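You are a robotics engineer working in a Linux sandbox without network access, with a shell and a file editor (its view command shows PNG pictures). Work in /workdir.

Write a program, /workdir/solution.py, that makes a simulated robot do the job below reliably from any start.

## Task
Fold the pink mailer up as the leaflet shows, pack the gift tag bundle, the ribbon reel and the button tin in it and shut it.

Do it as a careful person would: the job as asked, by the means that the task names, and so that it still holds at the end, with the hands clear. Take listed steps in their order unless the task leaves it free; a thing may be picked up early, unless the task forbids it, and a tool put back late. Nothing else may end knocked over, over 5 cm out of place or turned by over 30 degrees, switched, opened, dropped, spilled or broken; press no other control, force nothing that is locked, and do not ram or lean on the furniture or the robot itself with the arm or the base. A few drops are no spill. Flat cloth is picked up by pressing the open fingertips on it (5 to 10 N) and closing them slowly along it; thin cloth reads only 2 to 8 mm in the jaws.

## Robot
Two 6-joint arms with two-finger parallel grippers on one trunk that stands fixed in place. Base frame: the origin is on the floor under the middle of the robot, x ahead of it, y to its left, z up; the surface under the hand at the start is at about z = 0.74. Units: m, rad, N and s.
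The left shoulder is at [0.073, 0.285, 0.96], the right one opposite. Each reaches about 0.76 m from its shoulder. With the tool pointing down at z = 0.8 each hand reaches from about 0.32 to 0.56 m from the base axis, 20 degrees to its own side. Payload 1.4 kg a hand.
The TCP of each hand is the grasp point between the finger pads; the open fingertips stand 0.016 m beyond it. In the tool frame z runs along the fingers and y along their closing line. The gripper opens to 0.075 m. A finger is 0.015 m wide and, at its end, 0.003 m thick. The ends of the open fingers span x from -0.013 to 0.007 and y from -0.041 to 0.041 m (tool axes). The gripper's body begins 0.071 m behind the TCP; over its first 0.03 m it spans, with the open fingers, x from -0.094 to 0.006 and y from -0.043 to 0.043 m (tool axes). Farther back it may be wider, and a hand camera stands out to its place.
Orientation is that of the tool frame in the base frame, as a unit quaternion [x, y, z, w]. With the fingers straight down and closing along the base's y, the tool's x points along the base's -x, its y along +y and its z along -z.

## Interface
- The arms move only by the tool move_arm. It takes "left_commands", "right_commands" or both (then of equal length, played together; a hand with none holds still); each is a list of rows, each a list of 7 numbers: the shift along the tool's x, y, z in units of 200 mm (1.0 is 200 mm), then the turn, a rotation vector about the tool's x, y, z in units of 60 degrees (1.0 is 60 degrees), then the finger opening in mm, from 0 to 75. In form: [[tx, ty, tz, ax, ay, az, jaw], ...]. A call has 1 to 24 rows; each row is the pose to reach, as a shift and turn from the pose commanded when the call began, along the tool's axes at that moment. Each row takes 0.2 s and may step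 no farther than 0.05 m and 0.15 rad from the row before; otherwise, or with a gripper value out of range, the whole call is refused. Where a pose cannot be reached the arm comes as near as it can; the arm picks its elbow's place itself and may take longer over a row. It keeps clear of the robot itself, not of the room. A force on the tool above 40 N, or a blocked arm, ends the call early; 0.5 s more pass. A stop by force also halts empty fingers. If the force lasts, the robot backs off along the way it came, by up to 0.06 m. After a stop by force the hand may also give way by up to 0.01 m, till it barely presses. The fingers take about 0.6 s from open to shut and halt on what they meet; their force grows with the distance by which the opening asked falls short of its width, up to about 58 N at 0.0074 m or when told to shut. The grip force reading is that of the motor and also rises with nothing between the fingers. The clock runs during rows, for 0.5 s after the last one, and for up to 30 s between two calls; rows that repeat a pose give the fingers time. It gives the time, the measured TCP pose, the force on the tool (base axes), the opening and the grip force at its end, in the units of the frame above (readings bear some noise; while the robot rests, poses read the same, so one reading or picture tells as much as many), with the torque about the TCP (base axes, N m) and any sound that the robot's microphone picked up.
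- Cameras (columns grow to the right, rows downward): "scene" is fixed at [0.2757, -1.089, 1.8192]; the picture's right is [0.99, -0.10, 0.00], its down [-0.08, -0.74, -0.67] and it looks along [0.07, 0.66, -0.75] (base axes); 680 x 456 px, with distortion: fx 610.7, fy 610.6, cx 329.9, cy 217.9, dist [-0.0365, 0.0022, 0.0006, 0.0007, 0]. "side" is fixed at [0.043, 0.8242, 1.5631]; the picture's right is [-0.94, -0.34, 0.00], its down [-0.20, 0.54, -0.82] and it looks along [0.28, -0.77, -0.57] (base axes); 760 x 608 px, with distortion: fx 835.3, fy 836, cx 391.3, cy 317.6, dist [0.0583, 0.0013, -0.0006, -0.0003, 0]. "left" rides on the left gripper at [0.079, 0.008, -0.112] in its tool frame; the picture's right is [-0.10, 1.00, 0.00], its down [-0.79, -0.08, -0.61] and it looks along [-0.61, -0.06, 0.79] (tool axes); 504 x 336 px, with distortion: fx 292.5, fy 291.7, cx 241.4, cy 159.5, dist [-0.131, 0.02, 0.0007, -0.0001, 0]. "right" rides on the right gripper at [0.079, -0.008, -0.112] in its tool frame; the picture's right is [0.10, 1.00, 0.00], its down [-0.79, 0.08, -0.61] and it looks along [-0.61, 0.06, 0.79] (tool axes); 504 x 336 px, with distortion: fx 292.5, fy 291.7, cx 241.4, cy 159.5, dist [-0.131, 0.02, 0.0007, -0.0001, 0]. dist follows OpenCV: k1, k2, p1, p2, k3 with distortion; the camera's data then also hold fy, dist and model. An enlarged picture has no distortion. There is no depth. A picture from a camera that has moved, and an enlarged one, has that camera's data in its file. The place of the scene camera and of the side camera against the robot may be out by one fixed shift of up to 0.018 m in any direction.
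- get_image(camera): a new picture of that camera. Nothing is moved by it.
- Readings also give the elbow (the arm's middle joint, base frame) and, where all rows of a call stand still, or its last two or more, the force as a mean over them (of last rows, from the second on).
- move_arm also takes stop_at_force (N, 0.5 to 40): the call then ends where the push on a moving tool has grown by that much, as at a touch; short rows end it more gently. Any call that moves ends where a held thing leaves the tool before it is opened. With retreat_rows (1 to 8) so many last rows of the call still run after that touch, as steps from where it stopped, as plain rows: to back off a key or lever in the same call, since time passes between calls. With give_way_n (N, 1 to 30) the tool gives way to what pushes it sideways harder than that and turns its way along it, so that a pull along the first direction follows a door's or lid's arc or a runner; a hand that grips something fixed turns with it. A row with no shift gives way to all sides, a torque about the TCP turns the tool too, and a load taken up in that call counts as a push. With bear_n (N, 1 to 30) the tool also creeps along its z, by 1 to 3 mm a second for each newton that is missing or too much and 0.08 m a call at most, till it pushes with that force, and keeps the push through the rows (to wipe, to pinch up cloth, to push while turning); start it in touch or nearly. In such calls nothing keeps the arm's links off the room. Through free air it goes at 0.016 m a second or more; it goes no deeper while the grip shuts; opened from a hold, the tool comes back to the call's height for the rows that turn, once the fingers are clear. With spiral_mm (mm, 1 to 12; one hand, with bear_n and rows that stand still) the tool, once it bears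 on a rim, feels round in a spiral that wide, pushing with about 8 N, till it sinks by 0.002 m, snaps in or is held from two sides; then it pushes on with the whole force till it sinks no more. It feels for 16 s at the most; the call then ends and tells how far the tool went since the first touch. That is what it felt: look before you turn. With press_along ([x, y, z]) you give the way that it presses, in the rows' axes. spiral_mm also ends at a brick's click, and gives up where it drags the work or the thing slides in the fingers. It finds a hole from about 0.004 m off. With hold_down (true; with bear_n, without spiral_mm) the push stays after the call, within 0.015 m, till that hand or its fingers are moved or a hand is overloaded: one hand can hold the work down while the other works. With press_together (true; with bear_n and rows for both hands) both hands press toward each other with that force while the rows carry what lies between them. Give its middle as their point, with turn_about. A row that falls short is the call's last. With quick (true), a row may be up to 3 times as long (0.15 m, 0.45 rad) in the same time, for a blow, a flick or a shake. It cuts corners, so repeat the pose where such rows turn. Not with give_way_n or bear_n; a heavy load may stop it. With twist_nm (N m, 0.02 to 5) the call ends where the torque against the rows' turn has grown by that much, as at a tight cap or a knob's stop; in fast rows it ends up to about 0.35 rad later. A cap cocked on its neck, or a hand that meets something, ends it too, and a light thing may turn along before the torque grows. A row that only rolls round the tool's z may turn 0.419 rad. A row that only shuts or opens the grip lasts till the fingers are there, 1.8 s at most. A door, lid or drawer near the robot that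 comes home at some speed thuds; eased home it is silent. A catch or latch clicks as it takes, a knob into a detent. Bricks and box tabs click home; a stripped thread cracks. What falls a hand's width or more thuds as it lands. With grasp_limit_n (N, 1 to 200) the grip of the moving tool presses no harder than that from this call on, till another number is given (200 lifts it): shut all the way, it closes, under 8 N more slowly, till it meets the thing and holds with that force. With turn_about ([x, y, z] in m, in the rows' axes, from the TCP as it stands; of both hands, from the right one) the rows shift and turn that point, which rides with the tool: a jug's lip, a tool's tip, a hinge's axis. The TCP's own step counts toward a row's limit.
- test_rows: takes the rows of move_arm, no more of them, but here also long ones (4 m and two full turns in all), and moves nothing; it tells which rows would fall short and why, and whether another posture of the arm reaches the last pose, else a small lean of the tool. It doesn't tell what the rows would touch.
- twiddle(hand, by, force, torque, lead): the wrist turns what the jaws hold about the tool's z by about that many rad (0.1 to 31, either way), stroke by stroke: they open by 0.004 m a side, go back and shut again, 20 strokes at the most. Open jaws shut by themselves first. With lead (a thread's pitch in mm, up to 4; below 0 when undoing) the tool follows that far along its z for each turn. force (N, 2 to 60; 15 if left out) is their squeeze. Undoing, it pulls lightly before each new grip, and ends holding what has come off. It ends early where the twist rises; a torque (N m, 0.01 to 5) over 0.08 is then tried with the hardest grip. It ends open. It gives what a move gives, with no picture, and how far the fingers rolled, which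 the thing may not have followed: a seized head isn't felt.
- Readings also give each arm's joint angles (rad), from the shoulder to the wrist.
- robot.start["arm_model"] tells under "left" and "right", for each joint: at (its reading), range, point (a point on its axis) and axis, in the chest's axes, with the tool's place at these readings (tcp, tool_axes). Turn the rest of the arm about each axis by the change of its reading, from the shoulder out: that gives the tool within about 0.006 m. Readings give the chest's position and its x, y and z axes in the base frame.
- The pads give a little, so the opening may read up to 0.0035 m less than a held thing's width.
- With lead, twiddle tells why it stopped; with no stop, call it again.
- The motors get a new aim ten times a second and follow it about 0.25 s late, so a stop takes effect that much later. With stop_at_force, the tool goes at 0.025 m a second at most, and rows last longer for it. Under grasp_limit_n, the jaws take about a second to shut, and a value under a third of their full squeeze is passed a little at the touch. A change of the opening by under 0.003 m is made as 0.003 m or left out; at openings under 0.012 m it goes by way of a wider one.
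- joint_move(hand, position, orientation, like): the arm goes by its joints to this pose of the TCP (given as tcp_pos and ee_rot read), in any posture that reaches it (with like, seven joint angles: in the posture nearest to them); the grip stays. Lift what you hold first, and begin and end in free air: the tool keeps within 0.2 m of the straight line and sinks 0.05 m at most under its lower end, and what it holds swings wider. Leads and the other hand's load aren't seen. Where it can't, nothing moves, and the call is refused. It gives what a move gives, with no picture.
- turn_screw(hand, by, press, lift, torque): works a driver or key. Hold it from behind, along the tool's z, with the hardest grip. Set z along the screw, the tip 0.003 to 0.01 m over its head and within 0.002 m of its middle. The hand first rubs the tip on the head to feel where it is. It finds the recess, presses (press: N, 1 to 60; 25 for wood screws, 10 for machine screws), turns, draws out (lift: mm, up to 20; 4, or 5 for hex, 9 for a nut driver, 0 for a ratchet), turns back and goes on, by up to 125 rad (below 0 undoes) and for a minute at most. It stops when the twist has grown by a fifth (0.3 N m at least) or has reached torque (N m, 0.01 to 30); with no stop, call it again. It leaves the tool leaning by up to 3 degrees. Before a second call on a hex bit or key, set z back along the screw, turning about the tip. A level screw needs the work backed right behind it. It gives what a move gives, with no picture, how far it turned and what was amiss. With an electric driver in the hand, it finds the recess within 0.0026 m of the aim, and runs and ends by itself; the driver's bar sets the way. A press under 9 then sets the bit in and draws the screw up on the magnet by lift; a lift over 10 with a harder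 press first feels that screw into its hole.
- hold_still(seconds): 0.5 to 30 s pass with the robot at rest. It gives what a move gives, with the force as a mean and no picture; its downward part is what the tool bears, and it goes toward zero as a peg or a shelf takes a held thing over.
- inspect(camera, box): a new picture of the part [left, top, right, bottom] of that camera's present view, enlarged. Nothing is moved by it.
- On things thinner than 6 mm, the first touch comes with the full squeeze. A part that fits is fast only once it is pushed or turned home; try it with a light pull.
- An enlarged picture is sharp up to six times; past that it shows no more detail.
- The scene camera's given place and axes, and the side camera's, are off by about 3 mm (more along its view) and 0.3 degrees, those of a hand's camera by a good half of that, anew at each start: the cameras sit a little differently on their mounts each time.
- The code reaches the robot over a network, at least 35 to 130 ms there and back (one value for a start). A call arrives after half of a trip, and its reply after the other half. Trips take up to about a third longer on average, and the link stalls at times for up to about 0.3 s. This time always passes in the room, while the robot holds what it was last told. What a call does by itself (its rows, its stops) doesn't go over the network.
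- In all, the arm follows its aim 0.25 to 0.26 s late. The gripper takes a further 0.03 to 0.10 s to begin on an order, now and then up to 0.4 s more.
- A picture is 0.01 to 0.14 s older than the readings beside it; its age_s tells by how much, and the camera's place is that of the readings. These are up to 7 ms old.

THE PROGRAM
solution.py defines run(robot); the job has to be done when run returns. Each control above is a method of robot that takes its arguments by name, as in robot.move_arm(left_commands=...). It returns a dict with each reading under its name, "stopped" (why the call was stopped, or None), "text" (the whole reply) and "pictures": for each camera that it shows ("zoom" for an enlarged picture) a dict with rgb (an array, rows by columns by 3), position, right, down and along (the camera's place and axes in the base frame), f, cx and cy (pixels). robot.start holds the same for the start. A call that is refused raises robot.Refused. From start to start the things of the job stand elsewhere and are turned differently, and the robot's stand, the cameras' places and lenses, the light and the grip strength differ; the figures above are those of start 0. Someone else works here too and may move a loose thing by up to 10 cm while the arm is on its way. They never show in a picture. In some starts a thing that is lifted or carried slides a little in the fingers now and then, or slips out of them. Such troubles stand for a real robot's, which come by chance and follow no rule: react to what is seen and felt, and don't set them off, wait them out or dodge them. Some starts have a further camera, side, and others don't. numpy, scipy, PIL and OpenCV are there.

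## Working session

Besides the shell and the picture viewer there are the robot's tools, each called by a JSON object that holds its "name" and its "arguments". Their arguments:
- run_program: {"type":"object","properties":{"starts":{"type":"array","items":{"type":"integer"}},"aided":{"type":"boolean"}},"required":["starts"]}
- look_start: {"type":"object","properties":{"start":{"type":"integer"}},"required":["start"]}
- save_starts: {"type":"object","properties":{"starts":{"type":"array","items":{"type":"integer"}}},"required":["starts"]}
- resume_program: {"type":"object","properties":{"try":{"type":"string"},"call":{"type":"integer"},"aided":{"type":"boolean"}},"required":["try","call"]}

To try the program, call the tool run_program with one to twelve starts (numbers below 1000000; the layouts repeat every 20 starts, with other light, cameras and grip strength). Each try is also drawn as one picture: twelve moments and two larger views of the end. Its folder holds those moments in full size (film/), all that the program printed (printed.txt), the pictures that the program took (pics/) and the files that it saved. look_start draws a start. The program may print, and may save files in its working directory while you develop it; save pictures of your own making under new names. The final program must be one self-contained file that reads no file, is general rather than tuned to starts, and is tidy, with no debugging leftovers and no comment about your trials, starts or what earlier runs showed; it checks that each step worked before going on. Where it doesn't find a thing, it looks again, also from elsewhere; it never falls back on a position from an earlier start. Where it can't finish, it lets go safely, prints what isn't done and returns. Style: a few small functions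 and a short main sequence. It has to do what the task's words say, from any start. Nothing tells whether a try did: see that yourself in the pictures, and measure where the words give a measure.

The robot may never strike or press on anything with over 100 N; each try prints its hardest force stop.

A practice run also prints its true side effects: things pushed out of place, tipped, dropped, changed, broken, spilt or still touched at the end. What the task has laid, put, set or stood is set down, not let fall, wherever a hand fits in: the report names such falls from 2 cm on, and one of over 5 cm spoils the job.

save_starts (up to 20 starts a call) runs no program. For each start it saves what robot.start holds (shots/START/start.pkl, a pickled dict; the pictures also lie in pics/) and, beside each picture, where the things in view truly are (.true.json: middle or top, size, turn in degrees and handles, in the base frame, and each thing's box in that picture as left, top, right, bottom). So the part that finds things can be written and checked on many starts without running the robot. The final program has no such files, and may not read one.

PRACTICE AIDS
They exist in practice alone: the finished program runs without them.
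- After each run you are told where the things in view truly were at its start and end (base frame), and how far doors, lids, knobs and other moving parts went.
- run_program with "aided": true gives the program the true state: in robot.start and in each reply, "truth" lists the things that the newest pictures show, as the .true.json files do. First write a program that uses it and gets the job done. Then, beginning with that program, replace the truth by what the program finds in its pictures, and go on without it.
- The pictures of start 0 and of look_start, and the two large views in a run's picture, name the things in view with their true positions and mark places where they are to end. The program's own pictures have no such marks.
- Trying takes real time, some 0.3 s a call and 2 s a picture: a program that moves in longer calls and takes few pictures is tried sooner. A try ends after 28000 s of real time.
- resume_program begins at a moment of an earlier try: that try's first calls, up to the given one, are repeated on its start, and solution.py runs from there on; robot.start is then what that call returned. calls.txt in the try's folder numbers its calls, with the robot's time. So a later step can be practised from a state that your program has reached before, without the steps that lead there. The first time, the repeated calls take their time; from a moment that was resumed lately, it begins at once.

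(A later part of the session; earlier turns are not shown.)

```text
truly, parts that move: pink mailer left wall top turns from 90 (shut) to 0 (open) degrees: -0 at the start, -0 to 99.3 on the way, 82.9 at the end; pink mailer left outer wall turns from 90 (shut) to 0 (open) degrees: -0 at the start, -0.1 to 90.5 on the way, 89.5 at the end; pink mailer left inner wall turns from 90 (shut) to 0 (open) degrees: -0 at the start, -0 to 109.6 on the way, 96.3 at the end; pink mailer left front ear turns from 90 (shut) to 0 (open) degrees: -0 at the start, -46.6 to 162.9 on the way, 89.5 at the end; pink mailer left back ear turns from 90 (shut) to 0 (open) degrees: 0 at the start, -37.8 to 149.2 on the way, 89.5 at the end; pink mailer right front ear turns from 90 (shut) to 0 (open) degrees: -0 at the start, -46.6 to 160.9 on the way, 89.4 at the end; pink mailer front wall turns from 90 (shut) to 0 (open) degrees: 0 at the start, 0 to 153 on the way, 89 at the end; pink mailer back wall turns from 90 (shut) to 0 (open) degrees: -0 at the start, -0 to 149.4 on the way, 91.4 at the end
done

start 147: the program ran to its end; ended at 190 s after 143 calls; force stops 0; side effects: none; picture: runs/088_start147/film.png
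truly, at the start (base frame, m): pink mailer middle [0.439, -0.23, 0.741], turned -99.0 degrees; gift tag bundle middle [0.649, 0.013, 0.748], turned -175.0 degrees; pink mailer inside top [0.443, -0.23, 0.743], turned -99.0 degrees; ribbon reel middle [0.337, -0.422, 0.748], turned 146.0 degrees; button tin middle [0.465, -0.52, 0.748], turned 70.0 degrees; pink mailer right front ear middle [0.346, -0.329, 0.741], turned to -0.0 degrees (shut 90.0, open 0.0); pink mailer right wall top middle [0.416, -0.378, 0.741], turned to -0.0 degrees (shut 90.0, open 0.0); pink mailer right inner wall middle [0.411, -0.406, 0.741], turned to -0.0 degrees (shut 90.0, open 0.0); pink mailer right outer wall middle [0.42, -0.348, 0.741], turned to -0.0 degrees (shut 90.0, open 0.0); pink mailer left front ear middle [0.381, -0.107, 0.741], turned to -0.0 degrees (shut 90.0, open 0.0); pink mailer front wall middle [0.362, -0.218, 0.741], turned to 0.0 degrees (shut 90.0, open 0.0); pink mailer right back ear middle [0.497, -0.353, 0.741], turned to 0.0 degrees (shut 90.0, open 0.0); pink mailer left wall top middle [0.462, -0.082, 0.741], turned to 0.0 degrees (shut 90.0, open 0.0); pink mailer left inner wall middle [0.467, -0.053, 0.741], turned to 0.0 degrees (shut 90.0, open 0.0); pink mailer left outer wall middle [0.458, -0.111, 0.741], turned to -0.0 degrees (shut 90.0, open 0.0); pink mailer back wall middle [0.516, -0.242, 0.741], turned to -0.0 degrees (shut 90.0, open 0.0)
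truly, at the end (base frame, m): pink mailer middle [0.439, -0.23, 0.741], turned -99.0 degrees; gift tag bundle middle [0.649, 0.013, 0.748], turned -175.0 degrees; pink mailer inside top [0.443, -0.23, 0.743], turned -99.0 degrees; ribbon reel middle [0.337, -0.422, 0.748], turned 146.0 degrees; button tin middle [0.465, -0.52, 0.748], turned 70.0 degrees; pink mailer right front ear middle [0.346, -0.329, 0.741], turned to -0.0 degrees (shut 90.0, open 0.0); pink mailer front wall middle [0.362, -0.218, 0.741], turned to 0.0 degrees (shut 90.0, open 0.0); pink mailer right outer wall middle [0.42, -0.348, 0.741], turned to -0.0 degrees (shut 90.0, open 0.0); pink mailer right wall top middle [0.416, -0.378, 0.741], turned to -0.0 degrees (shut 90.0, open 0.0); pink mailer right inner wall middle [0.411, -0.406, 0.741], turned to -0.0 degrees (shut 90.0, open 0.0); pink mailer right back ear middle [0.497, -0.353, 0.741], turned to 0.0 degrees (shut 90.0, open 0.0); pink mailer left front ear middle [0.381, -0.107, 0.741], turned to -0.0 degrees (shut 90.0, open 0.0); pink mailer back wall middle [0.516, -0.242, 0.741], turned to -0.0 degrees (shut 90.0, open 0.0); pink mailer left outer wall middle [0.458, -0.111, 0.741], turned to -0.0 degrees (shut 90.0, open 0.0); pink mailer left wall top middle [0.462, -0.082, 0.741], turned to 0.0 degrees (shut 90.0, open 0.0); pink mailer right lid wing middle [0.577, -0.354, 0.741], turned to 0.0 degrees (shut 90.0, open 0.0)
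truly, parts that move: pink mailer right front ear turns from 90 (shut) to 0 (open) degrees: -0 at the start, -0 to -0 on the way, -0 at the end; pink mailer right wall top turns from 90 (shut) to 0 (open) degrees: -0 at the start, -0 to -0 on the way, -0 at the end; pink mailer right inner wall turns from 90 (shut) to 0 (open) degrees: -0 at the start, -0 to -0 on the way, -0 at the end; pink mailer right outer wall turns from 90 (shut) to 0 (open) degrees: -0 at the start, -0 to -0 on the way, -0 at the end; pink mailer left front ear turns from 90 (shut) to 0 (open) degrees: -0 at the start, -0 to -0 on the way, -0 at the end; pink mailer front wall turns from 90 (shut) to 0 (open) degrees: 0 at the start, 0 to 0 on the way, 0 at the end; pink mailer right back ear turns from 90 (shut) to 0 (open) degrees: 0 at the start, 0 to 0 on the way, 0 at the end; pink mailer left wall top turns from 90 (shut) to 0 (open) degrees: 0 at the start, 0 to 0 on the way, 0 at the end
FAILED there is no room to fold @ lay_out/make_room

start 149: the program ran to its end; ended at 69 s after 80 calls; force stops 0; side effects: none; picture: runs/088_start149/film.png
truly, at the start (base frame, m): pink mailer middle [0.492, 0.074, 0.741], turned -134.0 degrees; gift tag bundle middle [0.577, 0.423, 0.748], turned -75.0 degrees; pink mailer inside top [0.494, 0.071, 0.743], turned -134.0 degrees; ribbon reel middle [0.42, -0.248, 0.748], turned -19.0 degrees; button tin middle [0.509, -0.257, 0.748], turned -154.0 degrees; pink mailer right front ear middle [0.359, 0.046, 0.741], turned to -0.0 degrees (shut 90.0, open 0.0); pink mailer front wall middle [0.435, 0.128, 0.741], turned to 0.0 degrees (shut 90.0, open 0.0); pink mailer right outer wall middle [0.408, -0.012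, 0.741], turned to -0.0 degrees (shut 90.0, open 0.0); pink mailer right wall top middle [0.388, -0.034, 0.741], turned to -0.0 degrees (shut 90.0, open 0.0); pink mailer left front ear middle [0.514, 0.208, 0.741], turned to -0.0 degrees (shut 90.0, open 0.0); pink mailer right inner wall middle [0.368, -0.055, 0.741], turned to 0.0 degrees (shut 90.0, open 0.0); pink mailer right back ear middle [0.469, -0.06, 0.741], turned to 0.0 degrees (shut 90.0, open 0.0); pink mailer left outer wall middle [0.575, 0.161, 0.741], turned to -0.0 degrees (shut 90.0, open 0.0); pink mailer back wall middle [0.548, 0.02, 0.741], turned to -0.0 degrees (shut 90.0, open 0.0); cage door middle [0.483, -0.693, 0.8], turned -90.0 degrees; pink mailer left wall top middle [0.595, 0.182, 0.741], turned to -0.0 degrees (shut 90.0, open 0.0)
truly, at the end (base frame, m): pink mailer middle [0.492, 0.074, 0.741], turned -134.0 degrees; gift tag bundle middle [0.577, 0.423, 0.748], turned -75.0 degrees; pink mailer inside top [0.494, 0.071, 0.743], turned -134.0 degrees; ribbon reel middle [0.421, -0.329, 0.748], turned -16.0 degrees; button tin middle [0.516, -0.333, 0.748], turned -154.0 degrees; pink mailer front wall middle [0.435, 0.128, 0.741], turned to 0.0 degrees (shut 90.0, open 0.0); pink mailer left front ear middle [0.514, 0.208, 0.741], turned to -0.0 degrees (shut 90.0, open 0.0); pink mailer right inner wall middle [0.368, -0.055, 0.741], turned to 0.0 degrees (shut 90.0, open 0.0); pink mailer right front ear middle [0.359, 0.046, 0.741], turned to -0.0 degrees (shut 90.0, open 0.0); pink mailer right wall top middle [0.388, -0.034, 0.741], turned to -0.0 degrees (shut 90.0, open 0.0); pink mailer right back ear middle [0.469, -0.06, 0.741], turned to 0.0 degrees (shut 90.0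, open 0.0); pink mailer right lid wing middle [0.533, -0.106, 0.741], turned to 0.0 degrees (shut 90.0, open 0.0); pink mailer left outer wall middle [0.575, 0.161, 0.741], turned to -0.0 degrees (shut 90.0, open 0.0); pink mailer left wall top middle [0.595, 0.182, 0.741], turned to -0.0 degrees (shut 90.0, open 0.0); pink mailer right outer wall middle [0.408, -0.012, 0.741], turned to -0.0 degrees (shut 90.0, open 0.0); pink mailer left inner wall middle [0.615, 0.203, 0.741], turned to 0.0 degrees (shut 90.0, open 0.0)
truly, parts that move: pink mailer right front ear turns from 90 (shut) to 0 (open) degrees: -0 at the start, -0 to -0 on the way, -0 at the end; pink mailer front wall turns from 90 (shut) to 0 (open) degrees: 0 at the start, 0 to 0 on the way, 0 at the end; pink mailer right outer wall turns from 90 (shut) to 0 (open) degrees: -0 at the start, -0 to -0 on the way, -0 at the end; pink mailer right wall top turns from 90 (shut) to 0 (open) degrees: -0 at the start, -0 to -0 on the way, -0 at the end; pink mailer left front ear turns from 90 (shut) to 0 (open) degrees: -0 at the start, -0 to -0 on the way, -0 at the end; pink mailer right inner wall turns from 90 (shut) to 0 (open) degrees: 0 at the start, 0 to 0 on the way, 0 at the end; pink mailer right back ear turns from 90 (shut) to 0 (open) degrees: 0 at the start, 0 to 0 on the way, 0 at the end; pink mailer left outer wall turns from 90 (shut) to 0 (open) degrees: -0 at the start, -0 to -0 on the way, -0 at the end
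FAILED the ribbon reel is not in sight @ lay_out/make_room/clear/find

start 151: the program ran to its end; ended at 796 s after 571 calls; force stops 1, the hardest at 40 N; side effects: none; picture: runs/088_start151/film.png
truly, at the start (base frame, m): pink mailer middle [0.339, -0.037, 0.741], turned -82.0 degrees; gift tag bundle middle [0.522, 0.272, 0.748], turned -171.0 degrees; pink mailer inside top [0.343, -0.037, 0.743], turned -82.0 degrees; ribbon reel middle [0.521, -0.421, 0.748], turned 140.0 degrees; button tin middle [0.308, -0.31, 0.748], turned 10.0 degrees; pink mailer right inner wall middle [0.364, -0.214, 0.741], turned to 0.0 degrees (shut 90.0, open 0.0); pink mailer right wall top middle [0.36, -0.186, 0.741], turned to -0.0 degrees (shut 90.0, open 0.0); pink mailer left outer wall middle [0.322, 0.082, 0.741], turned to -0.0 degrees (shut 90.0, open 0.0); pink mailer left wall top middle [0.317, 0.111, 0.741], turned to -0.0 degrees (shut 90.0, open 0.0); pink mailer right outer wall middle [0.356, -0.156, 0.741], turned to -0.0 degrees (shut 90.0, open 0.0); pink mailer left inner wall middle [0.313, 0.14, 0.741], turned to 0.0 degrees (shut 90.0, open 0.0); pink mailer right front ear middle [0.279, -0.159, 0.741], turned to -0.0 degrees (shut 90.0, open 0.0); pink mailer left front ear middle [0.247, 0.063, 0.741], turned to -0.0 degrees (shut 90.0, open 0.0); pink mailer left back ear middle [0.399, 0.085, 0.741], turned to 0.0 degrees (shut 90.0, open 0.0); pink mailer right back ear middle [0.43, -0.137, 0.741], turned to 0.0 degrees (shut 90.0, open 0.0); pink mailer front wall middle [0.262, -0.048, 0.741], turned to 0.0 degrees (shut 90.0, open 0.0)
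truly, at the end (base frame, m): pink mailer middle [0.439, 0.001, 0.741], turned -88.0 degrees; pink mailer right wall top middle [0.442, -0.089, 0.794], turned to 93.8 degrees (shut 90.0, open 0.0); pink mailer left wall top middle [0.436, 0.092, 0.795], turned to 84.1 degrees (shut 90.0, open 0.0); pink mailer right outer wall middle [0.442, -0.092, 0.768], turned to 89.5 degrees (shut 90.0, open 0.0); pink mailer right front ear middle [0.413, -0.09, 0.767], turned to 89.4 degrees (shut 90.0, open 0.0); pink mailer left outer wall middle [0.436, 0.095, 0.768], turned to 89.5 degrees (shut 90.0, open 0.0); pink mailer right inner wall middle [0.442, -0.085, 0.768], turned to 85.4 degrees (shut 90.0, open 0.0); pink mailer left inner wall middle [0.436, 0.088, 0.77], turned to 95.1 degrees (shut 90.0, open 0.0); pink mailer right lid wing middle [0.442, -0.078, 0.773], turned to 97.8 degrees (shut 90.0, open 0.0); pink mailer left lid wing middle [0.437, 0.081, 0.773], turned to 97.3 degrees (shut 90.0, open 0.0); pink mailer lid middle [0.439, 0.001, 0.792], turned to 91.1 degrees (shut 90.0, open 0.0); pink mailer tuck flap middle [0.39, 0.0, 0.767], turned to 88.4 degrees (shut 90.0, open 0.0); pink mailer front wall middle [0.387, 0.0, 0.768], turned to 89.1 degrees (shut 90.0, open 0.0); pink mailer back wall middle [0.49, 0.003, 0.768], turned to 91.4 degrees (shut 90.0, open 0.0); mailer leaflet middle [0.74, -0.022, 0.873], turned -88.0 degrees; ball of twine middle [0.763, 0.355, 0.775], turned -90.0 degrees
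truly, parts that move: pink mailer right inner wall turns from 90 (shut) to 0 (open) degrees: 0 at the start, -0.1 to 108.8 on the way, 85.4 at the end; pink mailer right wall top turns from 90 (shut) to 0 (open) degrees: -0 at the start, -0 to 98.9 on the way, 93.8 at the end; pink mailer left outer wall turns from 90 (shut) to 0 (open) degrees: -0 at the start, -0 to 90.5 on the way, 89.5 at the end; pink mailer left wall top turns from 90 (shut) to 0 (open) degrees: -0 at the start, -0 to 99.3 on the way, 84.1 at the end; pink mailer right outer wall turns from 90 (shut) to 0 (open) degrees: -0 at the start, -0 to 90.5 on the way, 89.5 at the end; pink mailer left inner wall turns from 90 (shut) to 0 (open) degrees: 0 at the start, 0 to 108.4 on the way, 95.1 at the end; pink mailer right front ear turns from 90 (shut) to 0 (open) degrees: -0 at the start, -51 to 164.1 on the way, 89.4 at the end; pink mailer left front ear turns from 90 (shut) to 0 (open) degrees: -0 at the start, -51 to 159.9 on the way, 89.4 at the end
done

start 152: the program ran to its end; ended at 738 s after 532 calls; force stops 0; side effects: none; picture: runs/088_start152/film.png
truly, at the start (base frame, m): pink mailer middle [0.432, 0.024, 0.741], turned -67.0 degrees; gift tag bundle middle [0.373, 0.3, 0.748], turned -13.0 degrees; pink mailer inside top [0.435, 0.025, 0.743], turned -67.0 degrees; ribbon reel middle [0.617, -0.293, 0.748], turned -128.0 degrees; button tin middle [0.396, -0.285, 0.748], turned -16.0 degrees; pink mailer left front ear middle [0.317, 0.097, 0.741], turned to -0.0 degrees (shut 90.0, open 0.0); pink mailer left wall top middle [0.372, 0.162, 0.741], turned to -0.0 degrees (shut 90.0, open 0.0); pink mailer left outer wall middle [0.384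, 0.134, 0.741], turned to -0.0 degrees (shut 90.0, open 0.0); pink mailer left inner wall middle [0.361, 0.188, 0.741], turned to -0.0 degrees (shut 90.0, open 0.0); pink mailer right front ear middle [0.406, -0.11, 0.741], turned to -0.0 degrees (shut 90.0, open 0.0); pink mailer front wall middle [0.36, -0.007, 0.741], turned to 0.0 degrees (shut 90.0, open 0.0); pink mailer left back ear middle [0.458, 0.157, 0.741], turned to 0.0 degrees (shut 90.0, open 0.0); pink mailer right wall top middle [0.491, -0.114, 0.741], turned to -0.0 degrees (shut 90.0, open 0.0); pink mailer right inner wall middle [0.502, -0.14, 0.741], turned to 0.0 degrees (shut 90.0, open 0.0); pink mailer right outer wall middle [0.479, -0.086, 0.741], turned to -0.0 degrees (shut 90.0, open 0.0); pink mailer back wall middle [0.503, 0.055, 0.741], turned to -0.0 degrees (shut 90.0, open 0.0)
truly, at the end (base frame, m): pink mailer middle [0.446, -0.003, 0.741], turned -89.0 degrees; pink mailer left wall top middle [0.445, 0.087, 0.795], turned to 82.6 degrees (shut 90.0, open 0.0); pink mailer right wall top middle [0.447, -0.094, 0.795], turned to 82.6 degrees (shut 90.0, open 0.0); pink mailer left outer wall middle [0.445, 0.09, 0.768], turned to 89.5 degrees (shut 90.0, open 0.0); pink mailer right outer wall middle [0.447, -0.097, 0.768], turned to 89.5 degrees (shut 90.0, open 0.0); pink mailer right front ear middle [0.418, -0.094, 0.767], turned to 89.4 degrees (shut 90.0, open 0.0); pink mailer left inner wall middle [0.445, 0.083, 0.77], turned to 96.5 degrees (shut 90.0, open 0.0); pink mailer right inner wall middle [0.447, -0.09, 0.77], turned to 96.6 degrees (shut 90.0, open 0.0); pink mailer left lid wing middle [0.446, 0.076, 0.773], turned to 97.4 degrees (shut 90.0, open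 0.0); pink mailer right lid wing middle [0.448, -0.083, 0.773], turned to 97.3 degrees (shut 90.0, open 0.0); pink mailer lid middle [0.447, -0.003, 0.792], turned to 91.3 degrees (shut 90.0, open 0.0); pink mailer front wall middle [0.394, -0.004, 0.768], turned to 89.2 degrees (shut 90.0, open 0.0); pink mailer tuck flap middle [0.397, -0.004, 0.767], turned to 88.2 degrees (shut 90.0, open 0.0); pink mailer back wall middle [0.497, -0.003, 0.768], turned to 91.3 degrees (shut 90.0, open 0.0); mailer leaflet middle [0.793, 0.02, 0.873], turned -90.0 degrees
truly, parts that move: pink mailer left front ear turns from 90 (shut) to 0 (open) degrees: -0 at the start, -50.6 to 160.4 on the way, 89.4 at the end; pink mailer left wall top turns from 90 (shut) to 0 (open) degrees: -0 at the start, -0 to 98.8 on the way, 82.6 at the end; pink mailer left outer wall turns from 90 (shut) to 0 (open) degrees: -0 at the start, -0 to 90.5 on the way, 89.5 at the end; pink mailer left inner wall turns from 90 (shut) to 0 (open) degrees: -0 at the start, -0 to 109 on the way, 96.5 at the end; pink mailer right front ear turns from 90 (shut) to 0 (open) degrees: -0 at the start, -50.6 to 161.4 on the way, 89.4 at the end; pink mailer front wall turns from 90 (shut) to 0 (open) degrees: 0 at the start, 0 to 154.1 on the way, 89.2 at the end; pink mailer left back ear turns from 90 (shut) to 0 (open) degrees: 0 at the start, -37.8 to 153 on the way, 89.5 at the end; pink mailer right wall top turns from 90 (shut) to 0 (open) degrees: -0 at the start, -0 to 99 on the way, 82.6 at the end
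done

start 153: the program ran to its end; ended at 787 s after 544 calls; force stops 0; side effects: none; picture: runs/088_start153/film.png
truly, at the start (base frame, m): pink mailer middle [0.382, 0.0, 0.741], turned -118.0 degrees; gift tag bundle middle [0.508, 0.306, 0.748], turned 60.0 degrees; pink mailer inside top [0.386, -0.002, 0.743], turned -118.0 degrees; ribbon reel middle [0.377, -0.276, 0.748], turned -35.0 degrees; button tin middle [0.462, -0.257, 0.748], turned 83.0 degrees; pink mailer right inner wall middle [0.297, -0.158, 0.741], turned to 0.0 degrees (shut 90.0, open 0.0); pink mailer right wall top middle [0.311, -0.132, 0.741], turned to 0.0 degrees (shut 90.0, open 0.0); pink mailer right back ear middle [0.397, -0.135, 0.741], turned to 0.0 degrees (shut 90.0, open 0.0); pink mailer right outer wall middle [0.325, -0.106, 0.741], turned to -0.0 degrees (shut 90.0, open 0.0); pink mailer right lid wing middle [0.471, -0.163, 0.741], turned to 0.0 degrees (shut 90.0, open 0.0); pink mailer front wall middle [0.314, 0.037, 0.741], turned to 0.0 degrees (shut 90.0, open 0.0); pink mailer right front ear middle [0.262, -0.063, 0.741], turned to -0.0 degrees (shut 90.0, open 0.0); pink mailer left front ear middle [0.368, 0.135, 0.741], turned to -0.0 degrees (shut 90.0, open 0.0); pink mailer back wall middle [0.451, -0.037, 0.741], turned to -0.0 degrees (shut 90.0, open 0.0); pink mailer lid middle [0.518, -0.074, 0.741], turned to -0.0 degrees (shut 90.0, open 0.0); pink mailer left outer wall middle [0.439, 0.105, 0.741], turned to -0.0 degrees (shut 90.0, open 0.0)
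truly, at the end (base frame, m): pink mailer middle [0.436, -0.002, 0.741], turned -90.0 degrees; pink mailer left wall top middle [0.436, 0.088, 0.794], turned to 93.6 degrees (shut 90.0, open 0.0); pink mailer right wall top middle [0.437, -0.092, 0.794], turned to 93.8 degrees (shut 90.0, open 0.0); pink mailer left outer wall middle [0.436, 0.092, 0.768], turned to 89.5 degrees (shut 90.0, open 0.0); pink mailer right outer wall middle [0.437, -0.095, 0.768], turned to 89.5 degrees (shut 90.0, open 0.0); pink mailer left inner wall middle [0.436, 0.084, 0.768], turned to 85.6 degrees (shut 90.0, open 0.0); pink mailer right inner wall middle [0.437, -0.088, 0.768], turned to 85.4 degrees (shut 90.0, open 0.0); pink mailer left lid wing middle [0.436, 0.078, 0.773], turned to 97.2 degrees (shut 90.0, open 0.0); pink mailer right lid wing middle [0.437, -0.081, 0.773], turned to 97.5 degrees (shut 90.0, open 0.0); pink mailer lid middle [0.437, -0.002, 0.792], turned to 91.2 degrees (shut 90.0, open 0.0); pink mailer front wall middle [0.384, -0.002, 0.768], turned to 89.1 degrees (shut 90.0, open 0.0); pink mailer back wall middle [0.487, -0.002, 0.768], turned to 91.3 degrees (shut 90.0, open 0.0); mailer leaflet middle [0.749, 0.005, 0.873], turned -90.0 degrees; tape dispenser middle [0.778, -0.37, 0.776], turned -76.0 degrees; ball of twine middle [0.763, 0.405, 0.775], turned -90.0 degrees
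truly, parts that move: pink mailer right inner wall turns from 90 (shut) to 0 (open) degrees: 0 at the start, 0 to 108.4 on the way, 85.4 at the end; pink mailer right wall top turns from 90 (shut) to 0 (open) degrees: 0 at the start, 0 to 98.5 on the way, 93.8 at the end; pink mailer right back ear turns from 90 (shut) to 0 (open) degrees: 0 at the start, -20.8 to 160 on the way, 89.4 at the end; pink mailer right outer wall turns from 90 (shut) to 0 (open) degrees: -0 at the start, -0 to 90.5 on the way, 89.5 at the end; pink mailer right lid wing turns from 90 (shut) to 0 (open) degrees: 0 at the start, 0 to 172 on the way, 97.5 at the end; pink mailer front wall turns from 90 (shut) to 0 (open) degrees: 0 at the start, 0 to 154 on the way, 89.1 at the end; pink mailer right front ear turns from 90 (shut) to 0 (open) degrees: -0 at the start, -50.2 to 157.4 on the way, 89.4 at the end; pink mailer left front ear turns from 90 (shut) to 0 (open) degrees: -0 at the start, -50.2 to 163.7 on the way, 89.4 at the end
done

start 154: the program ran to its end; ended at 766 s after 538 calls; force stops 0; side effects: none; picture: runs/088_start154/film.png
truly, at the start (base frame, m): pink mailer middle [0.426, -0.118, 0.741], turned -80.0 degrees; gift tag bundle middle [0.508, 0.2, 0.748], turned -51.0 degrees; pink mailer inside top [0.43, -0.117, 0.743], turned -80.0 degrees; ribbon reel middle [0.472, -0.445, 0.748], turned 38.0 degrees; button tin middle [0.36, -0.365, 0.748], turned -28.0 degrees; pink mailer left front ear middle [0.332, -0.02, 0.741], turned to -0.0 degrees (shut 90.0, open 0.0); pink mailer right front ear middle [0.369, -0.241, 0.741], turned to -0.0 degrees (shut 90.0, open 0.0); pink mailer left outer wall middle [0.406, 0.001,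 0.741], turned to -0.0 degrees (shut 90.0, open 0.0); pink mailer left wall top middle [0.401, 0.03, 0.741], turned to -0.0 degrees (shut 90.0, open 0.0); pink mailer left inner wall middle [0.396, 0.059, 0.741], turned to -0.0 degrees (shut 90.0, open 0.0); pink mailer front wall middle [0.349, -0.131, 0.741], turned to 0.0 degrees (shut 90.0, open 0.0); pink mailer right wall top middle [0.451, -0.265, 0.741], turned to -0.0 degrees (shut 90.0, open 0.0); pink mailer right outer wall middle [0.446, -0.236, 0.741], turned to -0.0 degrees (shut 90.0, open 0.0); pink mailer right inner wall middle [0.455, -0.294, 0.741], turned to 0.0 degrees (shut 90.0, open 0.0); pink mailer left back ear middle [0.483, 0.006, 0.741], turned to 0.0 degrees (shut 90.0, open 0.0); pink mailer back wall middle [0.503, -0.105, 0.741], turned to -0.0 degrees (shut 90.0, open 0.0)
truly, at the end (base frame, m): pink mailer middle [0.437, -0.005, 0.741], turned -88.0 degrees; pink mailer right wall top middle [0.441, -0.095, 0.795], turned to 89.0 degrees (shut 90.0, open 0.0); pink mailer left wall top middle [0.433, 0.085, 0.795], turned to 81.7 degrees (shut 90.0, open 0.0); pink mailer right outer wall middle [0.441, -0.099, 0.768], turned to 89.5 degrees (shut 90.0, open 0.0); pink mailer left outer wall middle [0.433, 0.088, 0.768], turned to 89.5 degrees (shut 90.0, open 0.0); pink mailer right front ear middle [0.411, -0.097, 0.767], turned to 89.4 degrees (shut 90.0, open 0.0); pink mailer left front ear middle [0.404, 0.084, 0.767], turned to 89.4 degrees (shut 90.0, open 0.0); pink mailer right inner wall middle [0.44, -0.092, 0.769], turned to 90.3 degrees (shut 90.0, open 0.0); pink mailer left inner wall middle [0.433, 0.081, 0.77], turned to 97.4 degrees (shut 90.0, open 0.0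); pink mailer right lid wing middle [0.441, -0.085, 0.773], turned to 97.4 degrees (shut 90.0, open 0.0); pink mailer left lid wing middle [0.434, 0.074, 0.773], turned to 97.4 degrees (shut 90.0, open 0.0); pink mailer lid middle [0.437, -0.005, 0.792], turned to 91.2 degrees (shut 90.0, open 0.0); pink mailer front wall middle [0.385, -0.007, 0.768], turned to 89.1 degrees (shut 90.0, open 0.0); pink mailer tuck flap middle [0.388, -0.007, 0.767], turned to 88.4 degrees (shut 90.0, open 0.0); pink mailer back wall middle [0.488, -0.003, 0.768], turned to 91.4 degrees (shut 90.0, open 0.0); mailer leaflet middle [0.799, -0.095, 0.873], turned -90.0 degrees
truly, parts that move: pink mailer left front ear turns from 90 (shut) to 0 (open) degrees: -0 at the start, -49.7 to 159.2 on the way, 89.4 at the end; pink mailer right front ear turns from 90 (shut) to 0 (open) degrees: -0 at the start, -49.7 to 164.5 on the way, 89.4 at the end; pink mailer left outer wall turns from 90 (shut) to 0 (open) degrees: -0 at the start, -0 to 90.5 on the way, 89.5 at the end; pink mailer left wall top turns from 90 (shut) to 0 (open) degrees: -0 at the start, -0 to 99.3 on the way, 81.7 at the end; pink mailer left inner wall turns from 90 (shut) to 0 (open) degrees: -0 at the start, -0 to 108.8 on the way, 97.4 at the end; pink mailer front wall turns from 90 (shut) to 0 (open) degrees: 0 at the start, 0 to 153.8 on the way, 89.1 at the end; pink mailer right wall top turns from 90 (shut) to 0 (open) degrees: -0 at the start, -0 to 99 on the way, 89 at the end; pink mailer right outer wall turns from 90 (shut) to 0 (open) degrees: -0 at the start, -0 to 90.5 on the way, 89.5 at the end
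done

start 157: the program ran to its end; ended at 815 s after 581 calls; force stops 1, the hardest at 40 N; side effects: none; picture: runs/088_start157/film.png
truly, at the start (base frame, m): pink mailer middle [0.398, 0.02, 0.741], turned -106.0 degrees; gift tag bundle middle [0.631, 0.214, 0.748], turned 74.0 degrees; pink mailer inside top [0.402, 0.019, 0.743], turned -106.0 degrees; ribbon reel middle [0.407, -0.301, 0.748], turned -34.0 degrees; button tin middle [0.663, -0.326, 0.748], turned 83.0 degrees; pink mailer right inner wall middle [0.35, -0.152, 0.741], turned to -0.0 degrees (shut 90.0, open 0.0); pink mailer left front ear middle [0.355, 0.149, 0.741], turned to -0.0 degrees (shut 90.0, open 0.0); pink mailer right wall top middle [0.358, -0.124, 0.741], turned to -0.0 degrees (shut 90.0, open 0.0); pink mailer front wall middle [0.323, 0.041, 0.741], turned to 0.0 degrees (shut 90.0, open 0.0); pink mailer right outer wall middle [0.366, -0.096, 0.741], turned to -0.0 degrees (shut 90.0, open 0.0); pink mailer right back ear middle [0.442, -0.109, 0.741], turned to 0.0 degrees (shut 90.0, open 0.0); pink mailer left outer wall middle [0.43, 0.136, 0.741], turned to -0.0 degrees (shut 90.0, open 0.0); pink mailer right front ear middle [0.294, -0.067, 0.741], turned to -0.0 degrees (shut 90.0, open 0.0); pink mailer left wall top middle [0.438, 0.164, 0.741], turned to -0.0 degrees (shut 90.0, open 0.0); pink mailer left inner wall middle [0.446, 0.192, 0.741], turned to -0.0 degrees (shut 90.0, open 0.0); pink mailer right lid wing middle [0.52, -0.119, 0.741], turned to 0.0 degrees (shut 90.0, open 0.0)
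truly, at the end (base frame, m): pink mailer middle [0.436, -0.004, 0.741], turned -91.0 degrees; pink mailer right wall top middle [0.435, -0.094, 0.795], turned to 81.9 degrees (shut 90.0, open 0.0); pink mailer left wall top middle [0.438, 0.086, 0.795], turned to 82.5 degrees (shut 90.0, open 0.0); pink mailer right outer wall middle [0.435, -0.097, 0.768], turned to 89.5 degrees (shut 90.0, open 0.0); pink mailer left outer wall middle [0.438, 0.09, 0.768], turned to 89.5 degrees (shut 90.0, open 0.0); pink mailer right front ear middle [0.405, -0.094, 0.767], turned to 89.4 degrees (shut 90.0, open 0.0); pink mailer right inner wall middle [0.435, -0.09, 0.77], turned to 97.3 degrees (shut 90.0, open 0.0); pink mailer left inner wall middle [0.438, 0.082, 0.77], turned to 96.6 degrees (shut 90.0, open 0.0); pink mailer right lid wing middle [0.435, -0.083, 0.773], turned to 97.8 degrees (shut 90.0, open 0.0); pink mailer left lid wing middle [0.438, 0.076, 0.773], turned to 97.3 degrees (shut 90.0, open 0.0); pink mailer lid middle [0.437, -0.004, 0.792], turned to 91.1 degrees (shut 90.0, open 0.0); pink mailer tuck flap middle [0.387, -0.003, 0.767], turned to 88.4 degrees (shut 90.0, open 0.0); pink mailer front wall middle [0.384, -0.003, 0.768], turned to 89.1 degrees (shut 90.0, open 0.0); pink mailer back wall middle [0.487, -0.005, 0.768], turned to 91.3 degrees (shut 90.0, open 0.0); mailer leaflet middle [0.794, -0.006, 0.873], turned -90.0 degrees
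truly, parts that move: pink mailer right inner wall turns from 90 (shut) to 0 (open) degrees: -0 at the start, -0.1 to 108.4 on the way, 97.3 at the end; pink mailer left front ear turns from 90 (shut) to 0 (open) degrees: -0 at the start, -52.7 to 162.9 on the way, 89.4 at the end; pink mailer right wall top turns from 90 (shut) to 0 (open) degrees: -0 at the start, -0 to 98.6 on the way, 81.9 at the end; pink mailer front wall turns from 90 (shut) to 0 (open) degrees: 0 at the start, 0 to 154.7 on the way, 89.1 at the end; pink mailer right outer wall turns from 90 (shut) to 0 (open) degrees: -0 at the start, -0.1 to 90.5 on the way, 89.5 at the end; pink mailer right back ear turns from 90 (shut) to 0 (open) degrees: 0 at the start, -21.6 to 152.5 on the way, 89.5 at the end; pink mailer left outer wall turns from 90 (shut) to 0 (open) degrees: -0 at the start, -0 to 90.5 on the way, 89.5 at the end; pink mailer right front ear turns from 90 (shut) to 0 (open) degrees: -0 at the start, -52.7 to 160.4 on the way, 89.4 at the end
done

start 158: the program ran to its end; ended at 260 s after 210 calls; force stops 0; side effects: none; picture: runs/088_start158/film.png
truly, at the start (base frame, m): pink mailer middle [0.274, 0.033, 0.741], turned -74.0 degrees; gift tag bundle middle [0.354, 0.294, 0.748], turned 140.0 degrees; pink mailer inside top [0.278, 0.034, 0.743], turned -74.0 degrees; ribbon reel middle [0.241, -0.234, 0.748], turned 152.0 degrees; button tin middle [0.258, -0.353, 0.748], turned 28.0 degrees; pink mailer right inner wall middle [0.325, -0.138, 0.741], turned to 0.0 degrees (shut 90.0, open 0.0); pink mailer right wall top middle [0.316, -0.11, 0.741], turned to -0.0 degrees (shut 90.0, open 0.0); pink mailer right outer wall middle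 [0.308, -0.082, 0.741], turned to -0.0 degrees (shut 90.0, open 0.0); pink mailer right front ear middle [0.232, -0.096, 0.741], turned to -0.0 degrees (shut 90.0, open 0.0); pink mailer left outer wall middle [0.241, 0.149, 0.741], turned to -0.0 degrees (shut 90.0, open 0.0); pink mailer left wall top middle [0.232, 0.177, 0.741], turned to -0.0 degrees (shut 90.0, open 0.0); pink mailer left front ear middle [0.169, 0.12, 0.741], turned to -0.0 degrees (shut 90.0, open 0.0); pink mailer left back ear middle [0.316, 0.163, 0.741], turned to 0.0 degrees (shut 90.0, open 0.0); pink mailer right back ear middle [0.379, -0.053, 0.741], turned to 0.0 degrees (shut 90.0, open 0.0); pink mailer front wall middle [0.2, 0.012, 0.741], turned to 0.0 degrees (shut 90.0, open 0.0); pink mailer back wall middle [0.349, 0.055, 0.741], turned to -0.0 degrees (shut 90.0, open 0.0)
truly, at the end (base frame, m): pink mailer middle [0.315, 0.009, 0.75], turned -47.0 degrees; gift tag bundle middle [0.364, 0.326, 0.748], turned 139.0 degrees; pink mailer inside top [0.318, 0.012, 0.751], turned -47.0 degrees; ribbon reel middle [0.366, -0.331, 0.748], turned 152.0 degrees; button tin middle [0.258, -0.353, 0.748], turned 28.0 degrees; pink mailer right inner wall middle [0.438, -0.121, 0.751], turned to -0.0 degrees (shut 90.0, open 0.0); pink mailer left back ear middle [0.293, 0.143, 0.742], turned to 0.3 degrees (shut 90.0, open 0.0); pink mailer right wall top middle [0.418, -0.1, 0.75], turned to 0.6 degrees (shut 90.0, open 0.0); pink mailer left outer wall middle [0.233, 0.097, 0.75], turned to 0.9 degrees (shut 90.0, open 0.0); pink mailer left wall top middle [0.212, 0.119, 0.751], turned to -1.4 degrees (shut 90.0, open 0.0); pink mailer right front ear middle [0.34, -0.121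, 0.774], turned to 0.0 degrees (shut 90.0, open 0.0); pink mailer right outer wall middle [0.397, -0.078, 0.75], turned to 0.1 degrees (shut 90.0, open 0.0); pink mailer left inner wall middle [0.192, 0.14, 0.75], turned to -1.1 degrees (shut 90.0, open 0.0); pink mailer left lid wing middle [0.358, 0.189, 0.742], turned to 0.5 degrees (shut 90.0, open 0.0); pink mailer left front ear middle [0.186, 0.043, 0.774], turned to 0.2 degrees (shut 90.0, open 0.0); pink mailer back wall middle [0.371, 0.063, 0.742], turned to 9.3 degrees (shut 90.0, open 0.0)
truly, parts that move: pink mailer right inner wall turns from 90 (shut) to 0 (open) degrees: 0 at the start, 0 to 0 on the way, -0 at the end; pink mailer right wall top turns from 90 (shut) to 0 (open) degrees: -0 at the start, -0 to 0.8 on the way, 0.6 at the end; pink mailer right outer wall turns from 90 (shut) to 0 (open) degrees: -0 at the start, -0.1 to 0.6 on the way, 0.1 at the end; pink mailer right front ear turns from 90 (shut) to 0 (open) degrees: -0 at the start, -0 to 0.1 on the way, 0 at the end; pink mailer left outer wall turns from 90 (shut) to 0 (open) degrees: -0 at the start, -0 to 1 on the way, 0.9 at the end; pink mailer left wall top turns from 90 (shut) to 0 (open) degrees: -0 at the start, -1.4 to 0.7 on the way, -1.4 at the end; pink mailer left front ear turns from 90 (shut) to 0 (open) degrees: -0 at the start, -0 to 0.2 on the way, 0.2 at the end; pink mailer left back ear turns from 90 (shut) to 0 (open) degrees: 0 at the start, 0 to 0.3 on the way, 0.3 at the end
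FAILED the back crease does not give @ fold_walls

start 159: the program ran to its end; ended at 872 s after 653 calls; force stops 0; side effects: none; picture: runs/088_start159/film.png
truly, at the start (base frame, m): pink mailer middle [0.366, 0.072, 0.741], turned -89.0 degrees; gift tag bundle middle [0.468, 0.291, 0.748], turned 164.0 degrees; pink mailer inside top [0.37, 0.072, 0.743], turned -89.0 degrees; ribbon reel middle [0.29, -0.251, 0.748], turned -34.0 degrees; button tin middle [0.565, -0.271, 0.748], turned -165.0 degrees; pink mailer left outer wall middle [0.364, 0.192, 0.741], turned to -0.0 degrees (shut 90.0, open 0.0); pink mailer left wall top middle [0.364, 0.222, 0.741], turned to -0.0 degrees (shut 90.0, open 0.0); pink mailer left front ear middle [0.288, 0.183, 0.741], turned to -0.0 degrees (shut 90.0, open 0.0); pink mailer left inner wall middle [0.363, 0.251, 0.741], turned to -0.0 degrees (shut 90.0, open 0.0); pink mailer left back ear middle [0.441, 0.185, 0.741], turned to 0.0 degrees (shut 90.0, open 0.0); pink mailer front wall middle [0.288, 0.071, 0.741], turned to 0.0 degrees (shut 90.0, open 0.0); pink mailer back wall middle [0.444, 0.073, 0.741], turned to -0.0 degrees (shut 90.0, open 0.0); pink mailer left lid wing middle [0.52, 0.176, 0.741], turned to 0.0 degrees (shut 90.0, open 0.0); pink mailer right inner wall middle [0.369, -0.107, 0.741], turned to 0.0 degrees (shut 90.0, open 0.0); pink mailer right wall top middle [0.368, -0.078, 0.741], turned to -0.0 degrees (shut 90.0, open 0.0); pink mailer right front ear middle [0.291, -0.041, 0.741], turned to -0.0 degrees (shut 90.0, open 0.0)
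truly, at the end (base frame, m): pink mailer middle [0.431, -0.004, 0.741], turned -89.0 degrees; pink mailer right wall top middle [0.434, -0.095, 0.794], turned to 94.1 degrees (shut 90.0, open 0.0); pink mailer left wall top middle [0.429, 0.086, 0.795], turned to 83.2 degrees (shut 90.0, open 0.0); pink mailer right outer wall middle [0.434, -0.098, 0.768], turned to 89.5 degrees (shut 90.0, open 0.0); pink mailer right front ear middle [0.404, -0.095, 0.767], turned to 89.4 degrees (shut 90.0, open 0.0); pink mailer left outer wall middle [0.429, 0.089, 0.768], turned to 89.5 degrees (shut 90.0, open 0.0); pink mailer left front ear middle [0.4, 0.085, 0.767], turned to 89.4 degrees (shut 90.0, open 0.0); pink mailer right inner wall middle [0.433, -0.091, 0.768], turned to 85.1 degrees (shut 90.0, open 0.0); pink mailer left inner wall middle [0.429, 0.082, 0.77], turned to 96.0 degrees (shut 90.0, open 0.0); pink mailer right lid wing middle [0.434, -0.084, 0.773], turned to 97.7 degrees (shut 90.0, open 0.0); pink mailer left lid wing middle [0.43, 0.075, 0.773], turned to 96.3 degrees (shut 90.0, open 0.0); pink mailer lid middle [0.432, -0.004, 0.792], turned to 91.3 degrees (shut 90.0, open 0.0); pink mailer front wall middle [0.379, -0.006, 0.768], turned to 89.2 degrees (shut 90.0, open 0.0); pink mailer tuck flap middle [0.382, -0.006, 0.767], turned to 88.2 degrees (shut 90.0, open 0.0); pink mailer back wall middle [0.482, -0.003, 0.768], turned to 91.3 degrees (shut 90.0, open 0.0); mailer leaflet middle [0.749, 0.055, 0.873], turned -90.0 degrees
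truly, parts that move: pink mailer left outer wall turns from 90 (shut) to 0 (open) degrees: -0 at the start, -0 to 90.5 on the way, 89.5 at the end; pink mailer left wall top turns from 90 (shut) to 0 (open) degrees: -0 at the start, -0 to 99.3 on the way, 83.2 at the end; pink mailer left front ear turns from 90 (shut) to 0 (open) degrees: -0 at the start, -49.6 to 161.3 on the way, 89.4 at the end; pink mailer left inner wall turns from 90 (shut) to 0 (open) degrees: -0 at the start, -0 to 109.7 on the way, 96 at the end; pink mailer left back ear turns from 90 (shut) to 0 (open) degrees: 0 at the start, -36.4 to 151.1 on the way, 89.4 at the end; pink mailer front wall turns from 90 (shut) to 0 (open) degrees: 0 at the start, 0 to 153.8 on the way, 89.2 at the end; pink mailer back wall turns from 90 (shut) to 0 (open) degrees: -0 at the start, -0 to 149.5 on the way, 91.3 at the end; pink mailer left lid wing turns from 90 (shut) to 0 (open) degrees: 0 at the start, -22.9 to 171.8 on the way, 96.3 at the end
done
```

```bash
cd /workdir/runs; cut -c1-170 088_start147/log.txt | head -24; echo; cut -c1-170 088_start149/log.txt | tail -28; echo;  awk '/fold the front and back/{c=1} c' 088_start158/log.txt | grep -v "~" | cut -c1-170
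```

```text
  14 survey 1 [0.4 0.4 0.6] [([0.0, 0.0, 0.0, 0.0, 0.0, 0.0], [0.0, 0.0, 0.0]), ([-0.0, -0.6, -0.0, 1.5, -2.4, -0.5], [0.0, -0.0, 0.0])]
  17 align (430.2 -223.7 -7.9) true (439.0 -230.0 -9.0) {'scene': [-23.0, 3.0, -3.0], 'side': [-13.0, 3.0, -2.0]}
  26 thing find tag 0.89 (636.0 23.0 -174.0) (649.0 13.0 -175) z8
  26 thing find reel 0.83 (331.0 -417.0 0.0) (337.0 -422.0 146) z8
  26 thing find tin 0.88 (462.0 -511.0 0.0) (465.0 -520.0 70) z8
  27 ~fetch:1470 L (134 272 46) e(-7 2 -12) F(1 -0 2) w69.8
  28 thing sight tag 0.60 (608.0 24.0 -174.0) (649.0 13.0 -175) z8
  29 ~fetch:1470 L (105 270 46) e(-9 2 -11) F(1 -1 3) w69.8
  30 thing sight tag 0.60 (601.0 24.0 -171.0) (649.0 13.0 -175) z8
  31 ~fetch:1470 L (137 266 34) e(2 -2 -0) F(-11 6 2) w69.8
  32 ~fetch:1470 L (134 272 33) e(-2 3 -1) F(-10 6 1) w69.8
  33 ~fetch:1470 L (136 269 35) e(1 0 1) F(-2 2 0) w69.8
  34 ~fetch:1470 L (136 270 3) e(0 1 -1) F(0 -1 3) w69.8
  35 ~fetch:1470 L (135 270 2) e(0 1 -2) F(-2 2 3) w48.8
  36 ~fetch:1470 L (135 270 1) e(-0 1 -3) F(-1 1 3) w0.0
  37 ~fetch:1470 L (135 270 1) e(-0 1 -3) F(-3 3 3) w71.7
  38 ~fetch:1470 L (142 267 93) e(7 -2 9) F(-1 1 -4) w71.7
  43 thing find tag 0.89 (636.0 23.0 -174.0) (649.0 13.0 -175) z8
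  43 thing find reel 0.83 (331.0 -417.0 0.0) (337.0 -422.0 146) z8
  43 thing find tin 0.89 (459.0 -511.0 0.0) (465.0 -520.0 70) z8
  44 ~fetch:1470 L (134 271 48) e(-8 -0 -10) F(0 -0 2) w71.7
  45 thing sight tag 0.61 (609.0 23.0 -174.0) (649.0 13.0 -175) z8
  46 ~fetch:1470 L (109 269 48) e(-6 2 -9) F(0 -1 2) w71.7
  47 thing sight tag 0.60 (603.0 25.0 -174.0) (649.0 13.0 -175) z8

  14 survey 1 [0.4 0.5 0.9 0.5 0.9 0.6] [([-0.3, -0.3, 0.1, 2.5, -0.1, 1.6], [6.0, 1.0, 0.0]), ([-0.2, -0.1, 0.3, 0.0, -0.3, -0.7], [-6.0, -1.0, 6.0])]
  17 align (484.1 74.8 -44.3) true (492.0 74.0 -44.0) {'scene': [-5.0, 8.0, -8.0], 'side': [-6.0, 12.0, -10.0]}
  26 thing find tag 0.88 (573.0 423.0 -75.0) (577.0 423.0 -75) z8
  26 thing find reel 0.87 (412.0 -248.0 0.0) (420.0 -248.0 -19) z8
  26 thing find tin 0.87 (501.0 -263.0 0.0) (509.0 -257.0 -154) z8
  28 thing sight tin 0.88 (502.0 -258.0 0.0) (509.0 -257.0 -154) z8
  40 thing find tag 0.88 (573.0 423.0 -75.0) (577.0 423.0 -75) z8
  40 thing find reel 0.87 (412.0 -248.0 0.0) (420.0 -248.0 -19) z8
  40 thing find tin 0.88 (506.0 -339.0 0.0) (516.0 -333.0 -154) z8
  42 thing sight reel 0.61 (414.0 -249.0 0.0) (420.0 -248.0 -19) z8
  52 thing find tag 0.88 (573.0 423.0 -75.0) (577.0 423.0 -75) z8
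  52 thing find reel 0.58 False (421.0 -329.0 -16) z8
  52 thing find tin 0.88 (506.0 -339.0 0.0) (516.0 -333.0 -154) z8
  57 thing find reel 0.54 False (421.0 -329.0 -16) z8
  62 thing find reel 0.58 False (421.0 -329.0 -16) z8
  67 thing find reel 0.58 False (421.0 -329.0 -16) z8
  72 thing find reel 0.58 False (421.0 -329.0 -16) z8
  77 thing find reel 0.58 False (421.0 -329.0 -16) z8
  80 FAILED the ribbon reel is not in sight @ lay_out/make_room/clear/find t=69 real=134 front=0 feL=-0 iR=0 feR=-0 tR=-0 beR=0 wR=0 oL=-0 tL=-0 oR=-0 iL=0 base=0

 102 CK ck1_102 fold the front and back walls t=103
 107 look drag/look (282.8 -1.7 -1.2) err(-0.3 0.3 -0.0)
 119 look drag/look (323.8 9.6 44.0) moved(2.9 16.1 -8.6) err(-0.1 -1.4 -0.9)
 125 look flip_front/look (323.1 9.1 43.9) err(-0.9 -1.2 -0.9)
 140 look flip_front/look (319.0 7.2 43.3) moved(-4.4 1.5 -0.6) err(-0.3 -0.3 -0.5) front=5/5
 146 look flip_front/look (319.0 6.1 43.3) err(-0.9 -1.1 -0.5)
 158 look flip_front/look (323.4 12.9 43.1) moved(7.8 1.9 -0.2) err(0.5 -0.2 -0.7) front=13/13
 158 CK ck1_158 raise_base t=169
 174 look raise_base/look (323.8 12.6 43.3) err(-0.3 -0.7 -0.5) base=8/8 front=25/? back=8/8
 174 CK ck1_174 raise_base t=199
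 191 look raise_base/look (323.9 12.2 43.5) err(-0.3 -1.1 -0.3) base=9/9 front=26/? back=9/9
 191 CK ck1_191 raise_base t=229
 208 look raise_base/look (323.8 12.0 43.6) err(0.2 -0.4 -0.2) base=10/9 front=26/? back=9/9
 210 FAILED the back crease does not give @ fold_walls t=258 real=442 iR=-0 beL=0 tR=1 oL=1 tL=-1 feR=0 oR=0 iL=-1 wL=0 feL=0 back=9 base=9
```

```bash
cd /workdir/dev; sed -n 1,87p items.py
```

```text
def disc(r):
    return [r * np.array([np.cos(a), np.sin(a)]) for a in np.arange(32) * np.pi / 16]


# Per thing: its width in the jaws, the colour of its sides, and the shapes (mm) and colours on its top.
TALL = 0.016
GREY = (140, 142, 145)
TAGS = 'gift tag bundle'
THINGS = {
    TAGS: (37, (60, 75, 55), [(mirrored([(-33, 11), (-24, 18.5), (33, 18.5)]), (135, 172, 135)),
                              (mirrored([(-8, 18.5), (21, 18.5)]), (205, 168, 115))]),
    'ribbon reel': (50, (85, 45, 50), [(disc(25), (228, 222, 210)), (disc(21), (228, 207, 207))]),
    'button tin': (48, (40, 70, 110), [(disc(24), (75, 118, 175)), (disc(17), (205, 200, 185))])}


def contrasts(rgb):
    r, g, b = np.moveaxis(np.log(rgb.astype(np.float32) + 25), -1, 0)
    return np.dstack([(r + g + b) / 3, 2 * (r - g), r + g - 2 * b])


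def likeness(name, turn, slant, cell):
    """How a thing looks, laid out on the plane of its top, from a camera that sees its foot shifted by slant; and where to compare."""
    _, side, shapes = THINGS[name]
    n = int(0.045 / cell)
    image, mask = np.full((6 * n + 3, 6 * n + 3, 3), GREY, np.uint8), np.zeros((6 * n + 3, 6 * n + 3), np.float32)
    for outline, colour, shift in [(shapes[0][0], side, s * slant) for s in np.linspace(0, 1, 6)] + [(*s, 0) for s in shapes]:
        p = np.int32(((np.array(outline) / 1000 @ rot(Z, turn)[:2, :2].T + shift) * 3 / cell + 3 * n + 1)[:, ::-1] * 16)
        cv2.fillPoly(image, [p], colour, shift=4)
        cv2.fillPoly(mask, [p], 1, shift=4)
        cv2.polylines(mask, [p], True, 1, int(0.05 / cell), shift=4)
    image, mask = (cv2.resize(i, None, fx=1 / 3, fy=1 / 3, interpolation=cv2.INTER_AREA) for i in (image, mask))
    return contrasts(cv2.GaussianBlur(image, (0, 0), 0.6)), mask / mask.sum()


def agreement(view, look, weight):
    """The weighted correlation of a look with each part of a view."""
    def sums(image, kernel):
        return cv2.matchTemplate(np.ascontiguousarray(image), kernel, cv2.TM_CCORR)
    look = look - np.tensordot(weight, look, 2)
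    spread = sums((view ** 2).sum(2), weight) - sum(sums(view[..., k], weight) ** 2 for k in range(3))
    return sums(view, look * weight[..., None]) / np.sqrt((spread + 0.002) * ((look ** 2).sum(2) * weight).sum())


def match_thing(cam, name, centre, span, cell, turns):
    xs, ys = (c + np.arange(-s - 0.045, s + 0.045, cell) for c, s in zip(centre, span))
    view = table_map(cam, cam['rgb'], xs, ys, centre[2] + TALL)
    view = np.where(np.isnan(view[..., :1]), np.array(GREY) * 0.7, view)
    view = contrasts(cv2.morphologyEx(view, cv2.MORPH_CLOSE, np.ones((3, 3))) if cell < 0.002 else view)
    ray = centre - cam['position']
    best = (-1,)
    for turn in turns if name == TAGS else [0]:
        look, weight = likeness(name, turn, TALL * ray[:2] / ray[2], cell)
        _, value, _, (j, i) = cv2.minMaxLoc(agreement(view, look, weight))
        best = max(best, (value, xs[i + len(look) // 2], ys[j + len(look) // 2], turn))
    return best


def find_thing(cams, name, centre, span, least=0.56):
    """A thing's place as the best of the pictures shows it, or None."""
    found = []
    for cam in cams:
        _, x, y, turn = match_thing(cam, name, np.array(centre), span, 0.003, range(0, 360, 15))
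        found.append(match_thing(cam, name, np.array([x, y, centre[2]]), (0.008, 0.008), 0.001, range(turn - 12, turn + 13, 3)))
    value, x, y, turn = max(found)
    return pose([x, y, centre[2]], rot(Z, turn)) if value > least else None


def covered(cam, B):
    """How many square mm of the tray's floor are covered by things, which are all less red than the card."""
    P = np.stack(np.meshgrid(np.arange(-44, 47, 2), np.arange(-78, 79, 2), 18), -1)[:, :, 0] / 1000
    r, g, _ = sample(cam['rgb'].astype(np.float32), project(cam, app(B, P))).T
    tint = 1 - g / (r + 1)
    return 4 * (tint < 0.65 * np.nanpercentile(tint, 75)).sum()


def lid_angle(cams, B, angles):
    """The widest opening at which all pictures show card where the lid would be."""
    P = np.array([(u, v, 0) for u in (170, 180, 190, 200) for v in range(-78, 79, 6)]) / 1000
    card = []
    for lid in range(91):
        Q = app(B @ frames({**angles, 'lid': lid})['lid'], P)
        card.append(np.all([sample(cam['hint'], project(cam, Q)[None]) > 0.5 for cam in cams], 0).mean())
    return np.argmax(np.array(card) > 0.85 * max(card))
```

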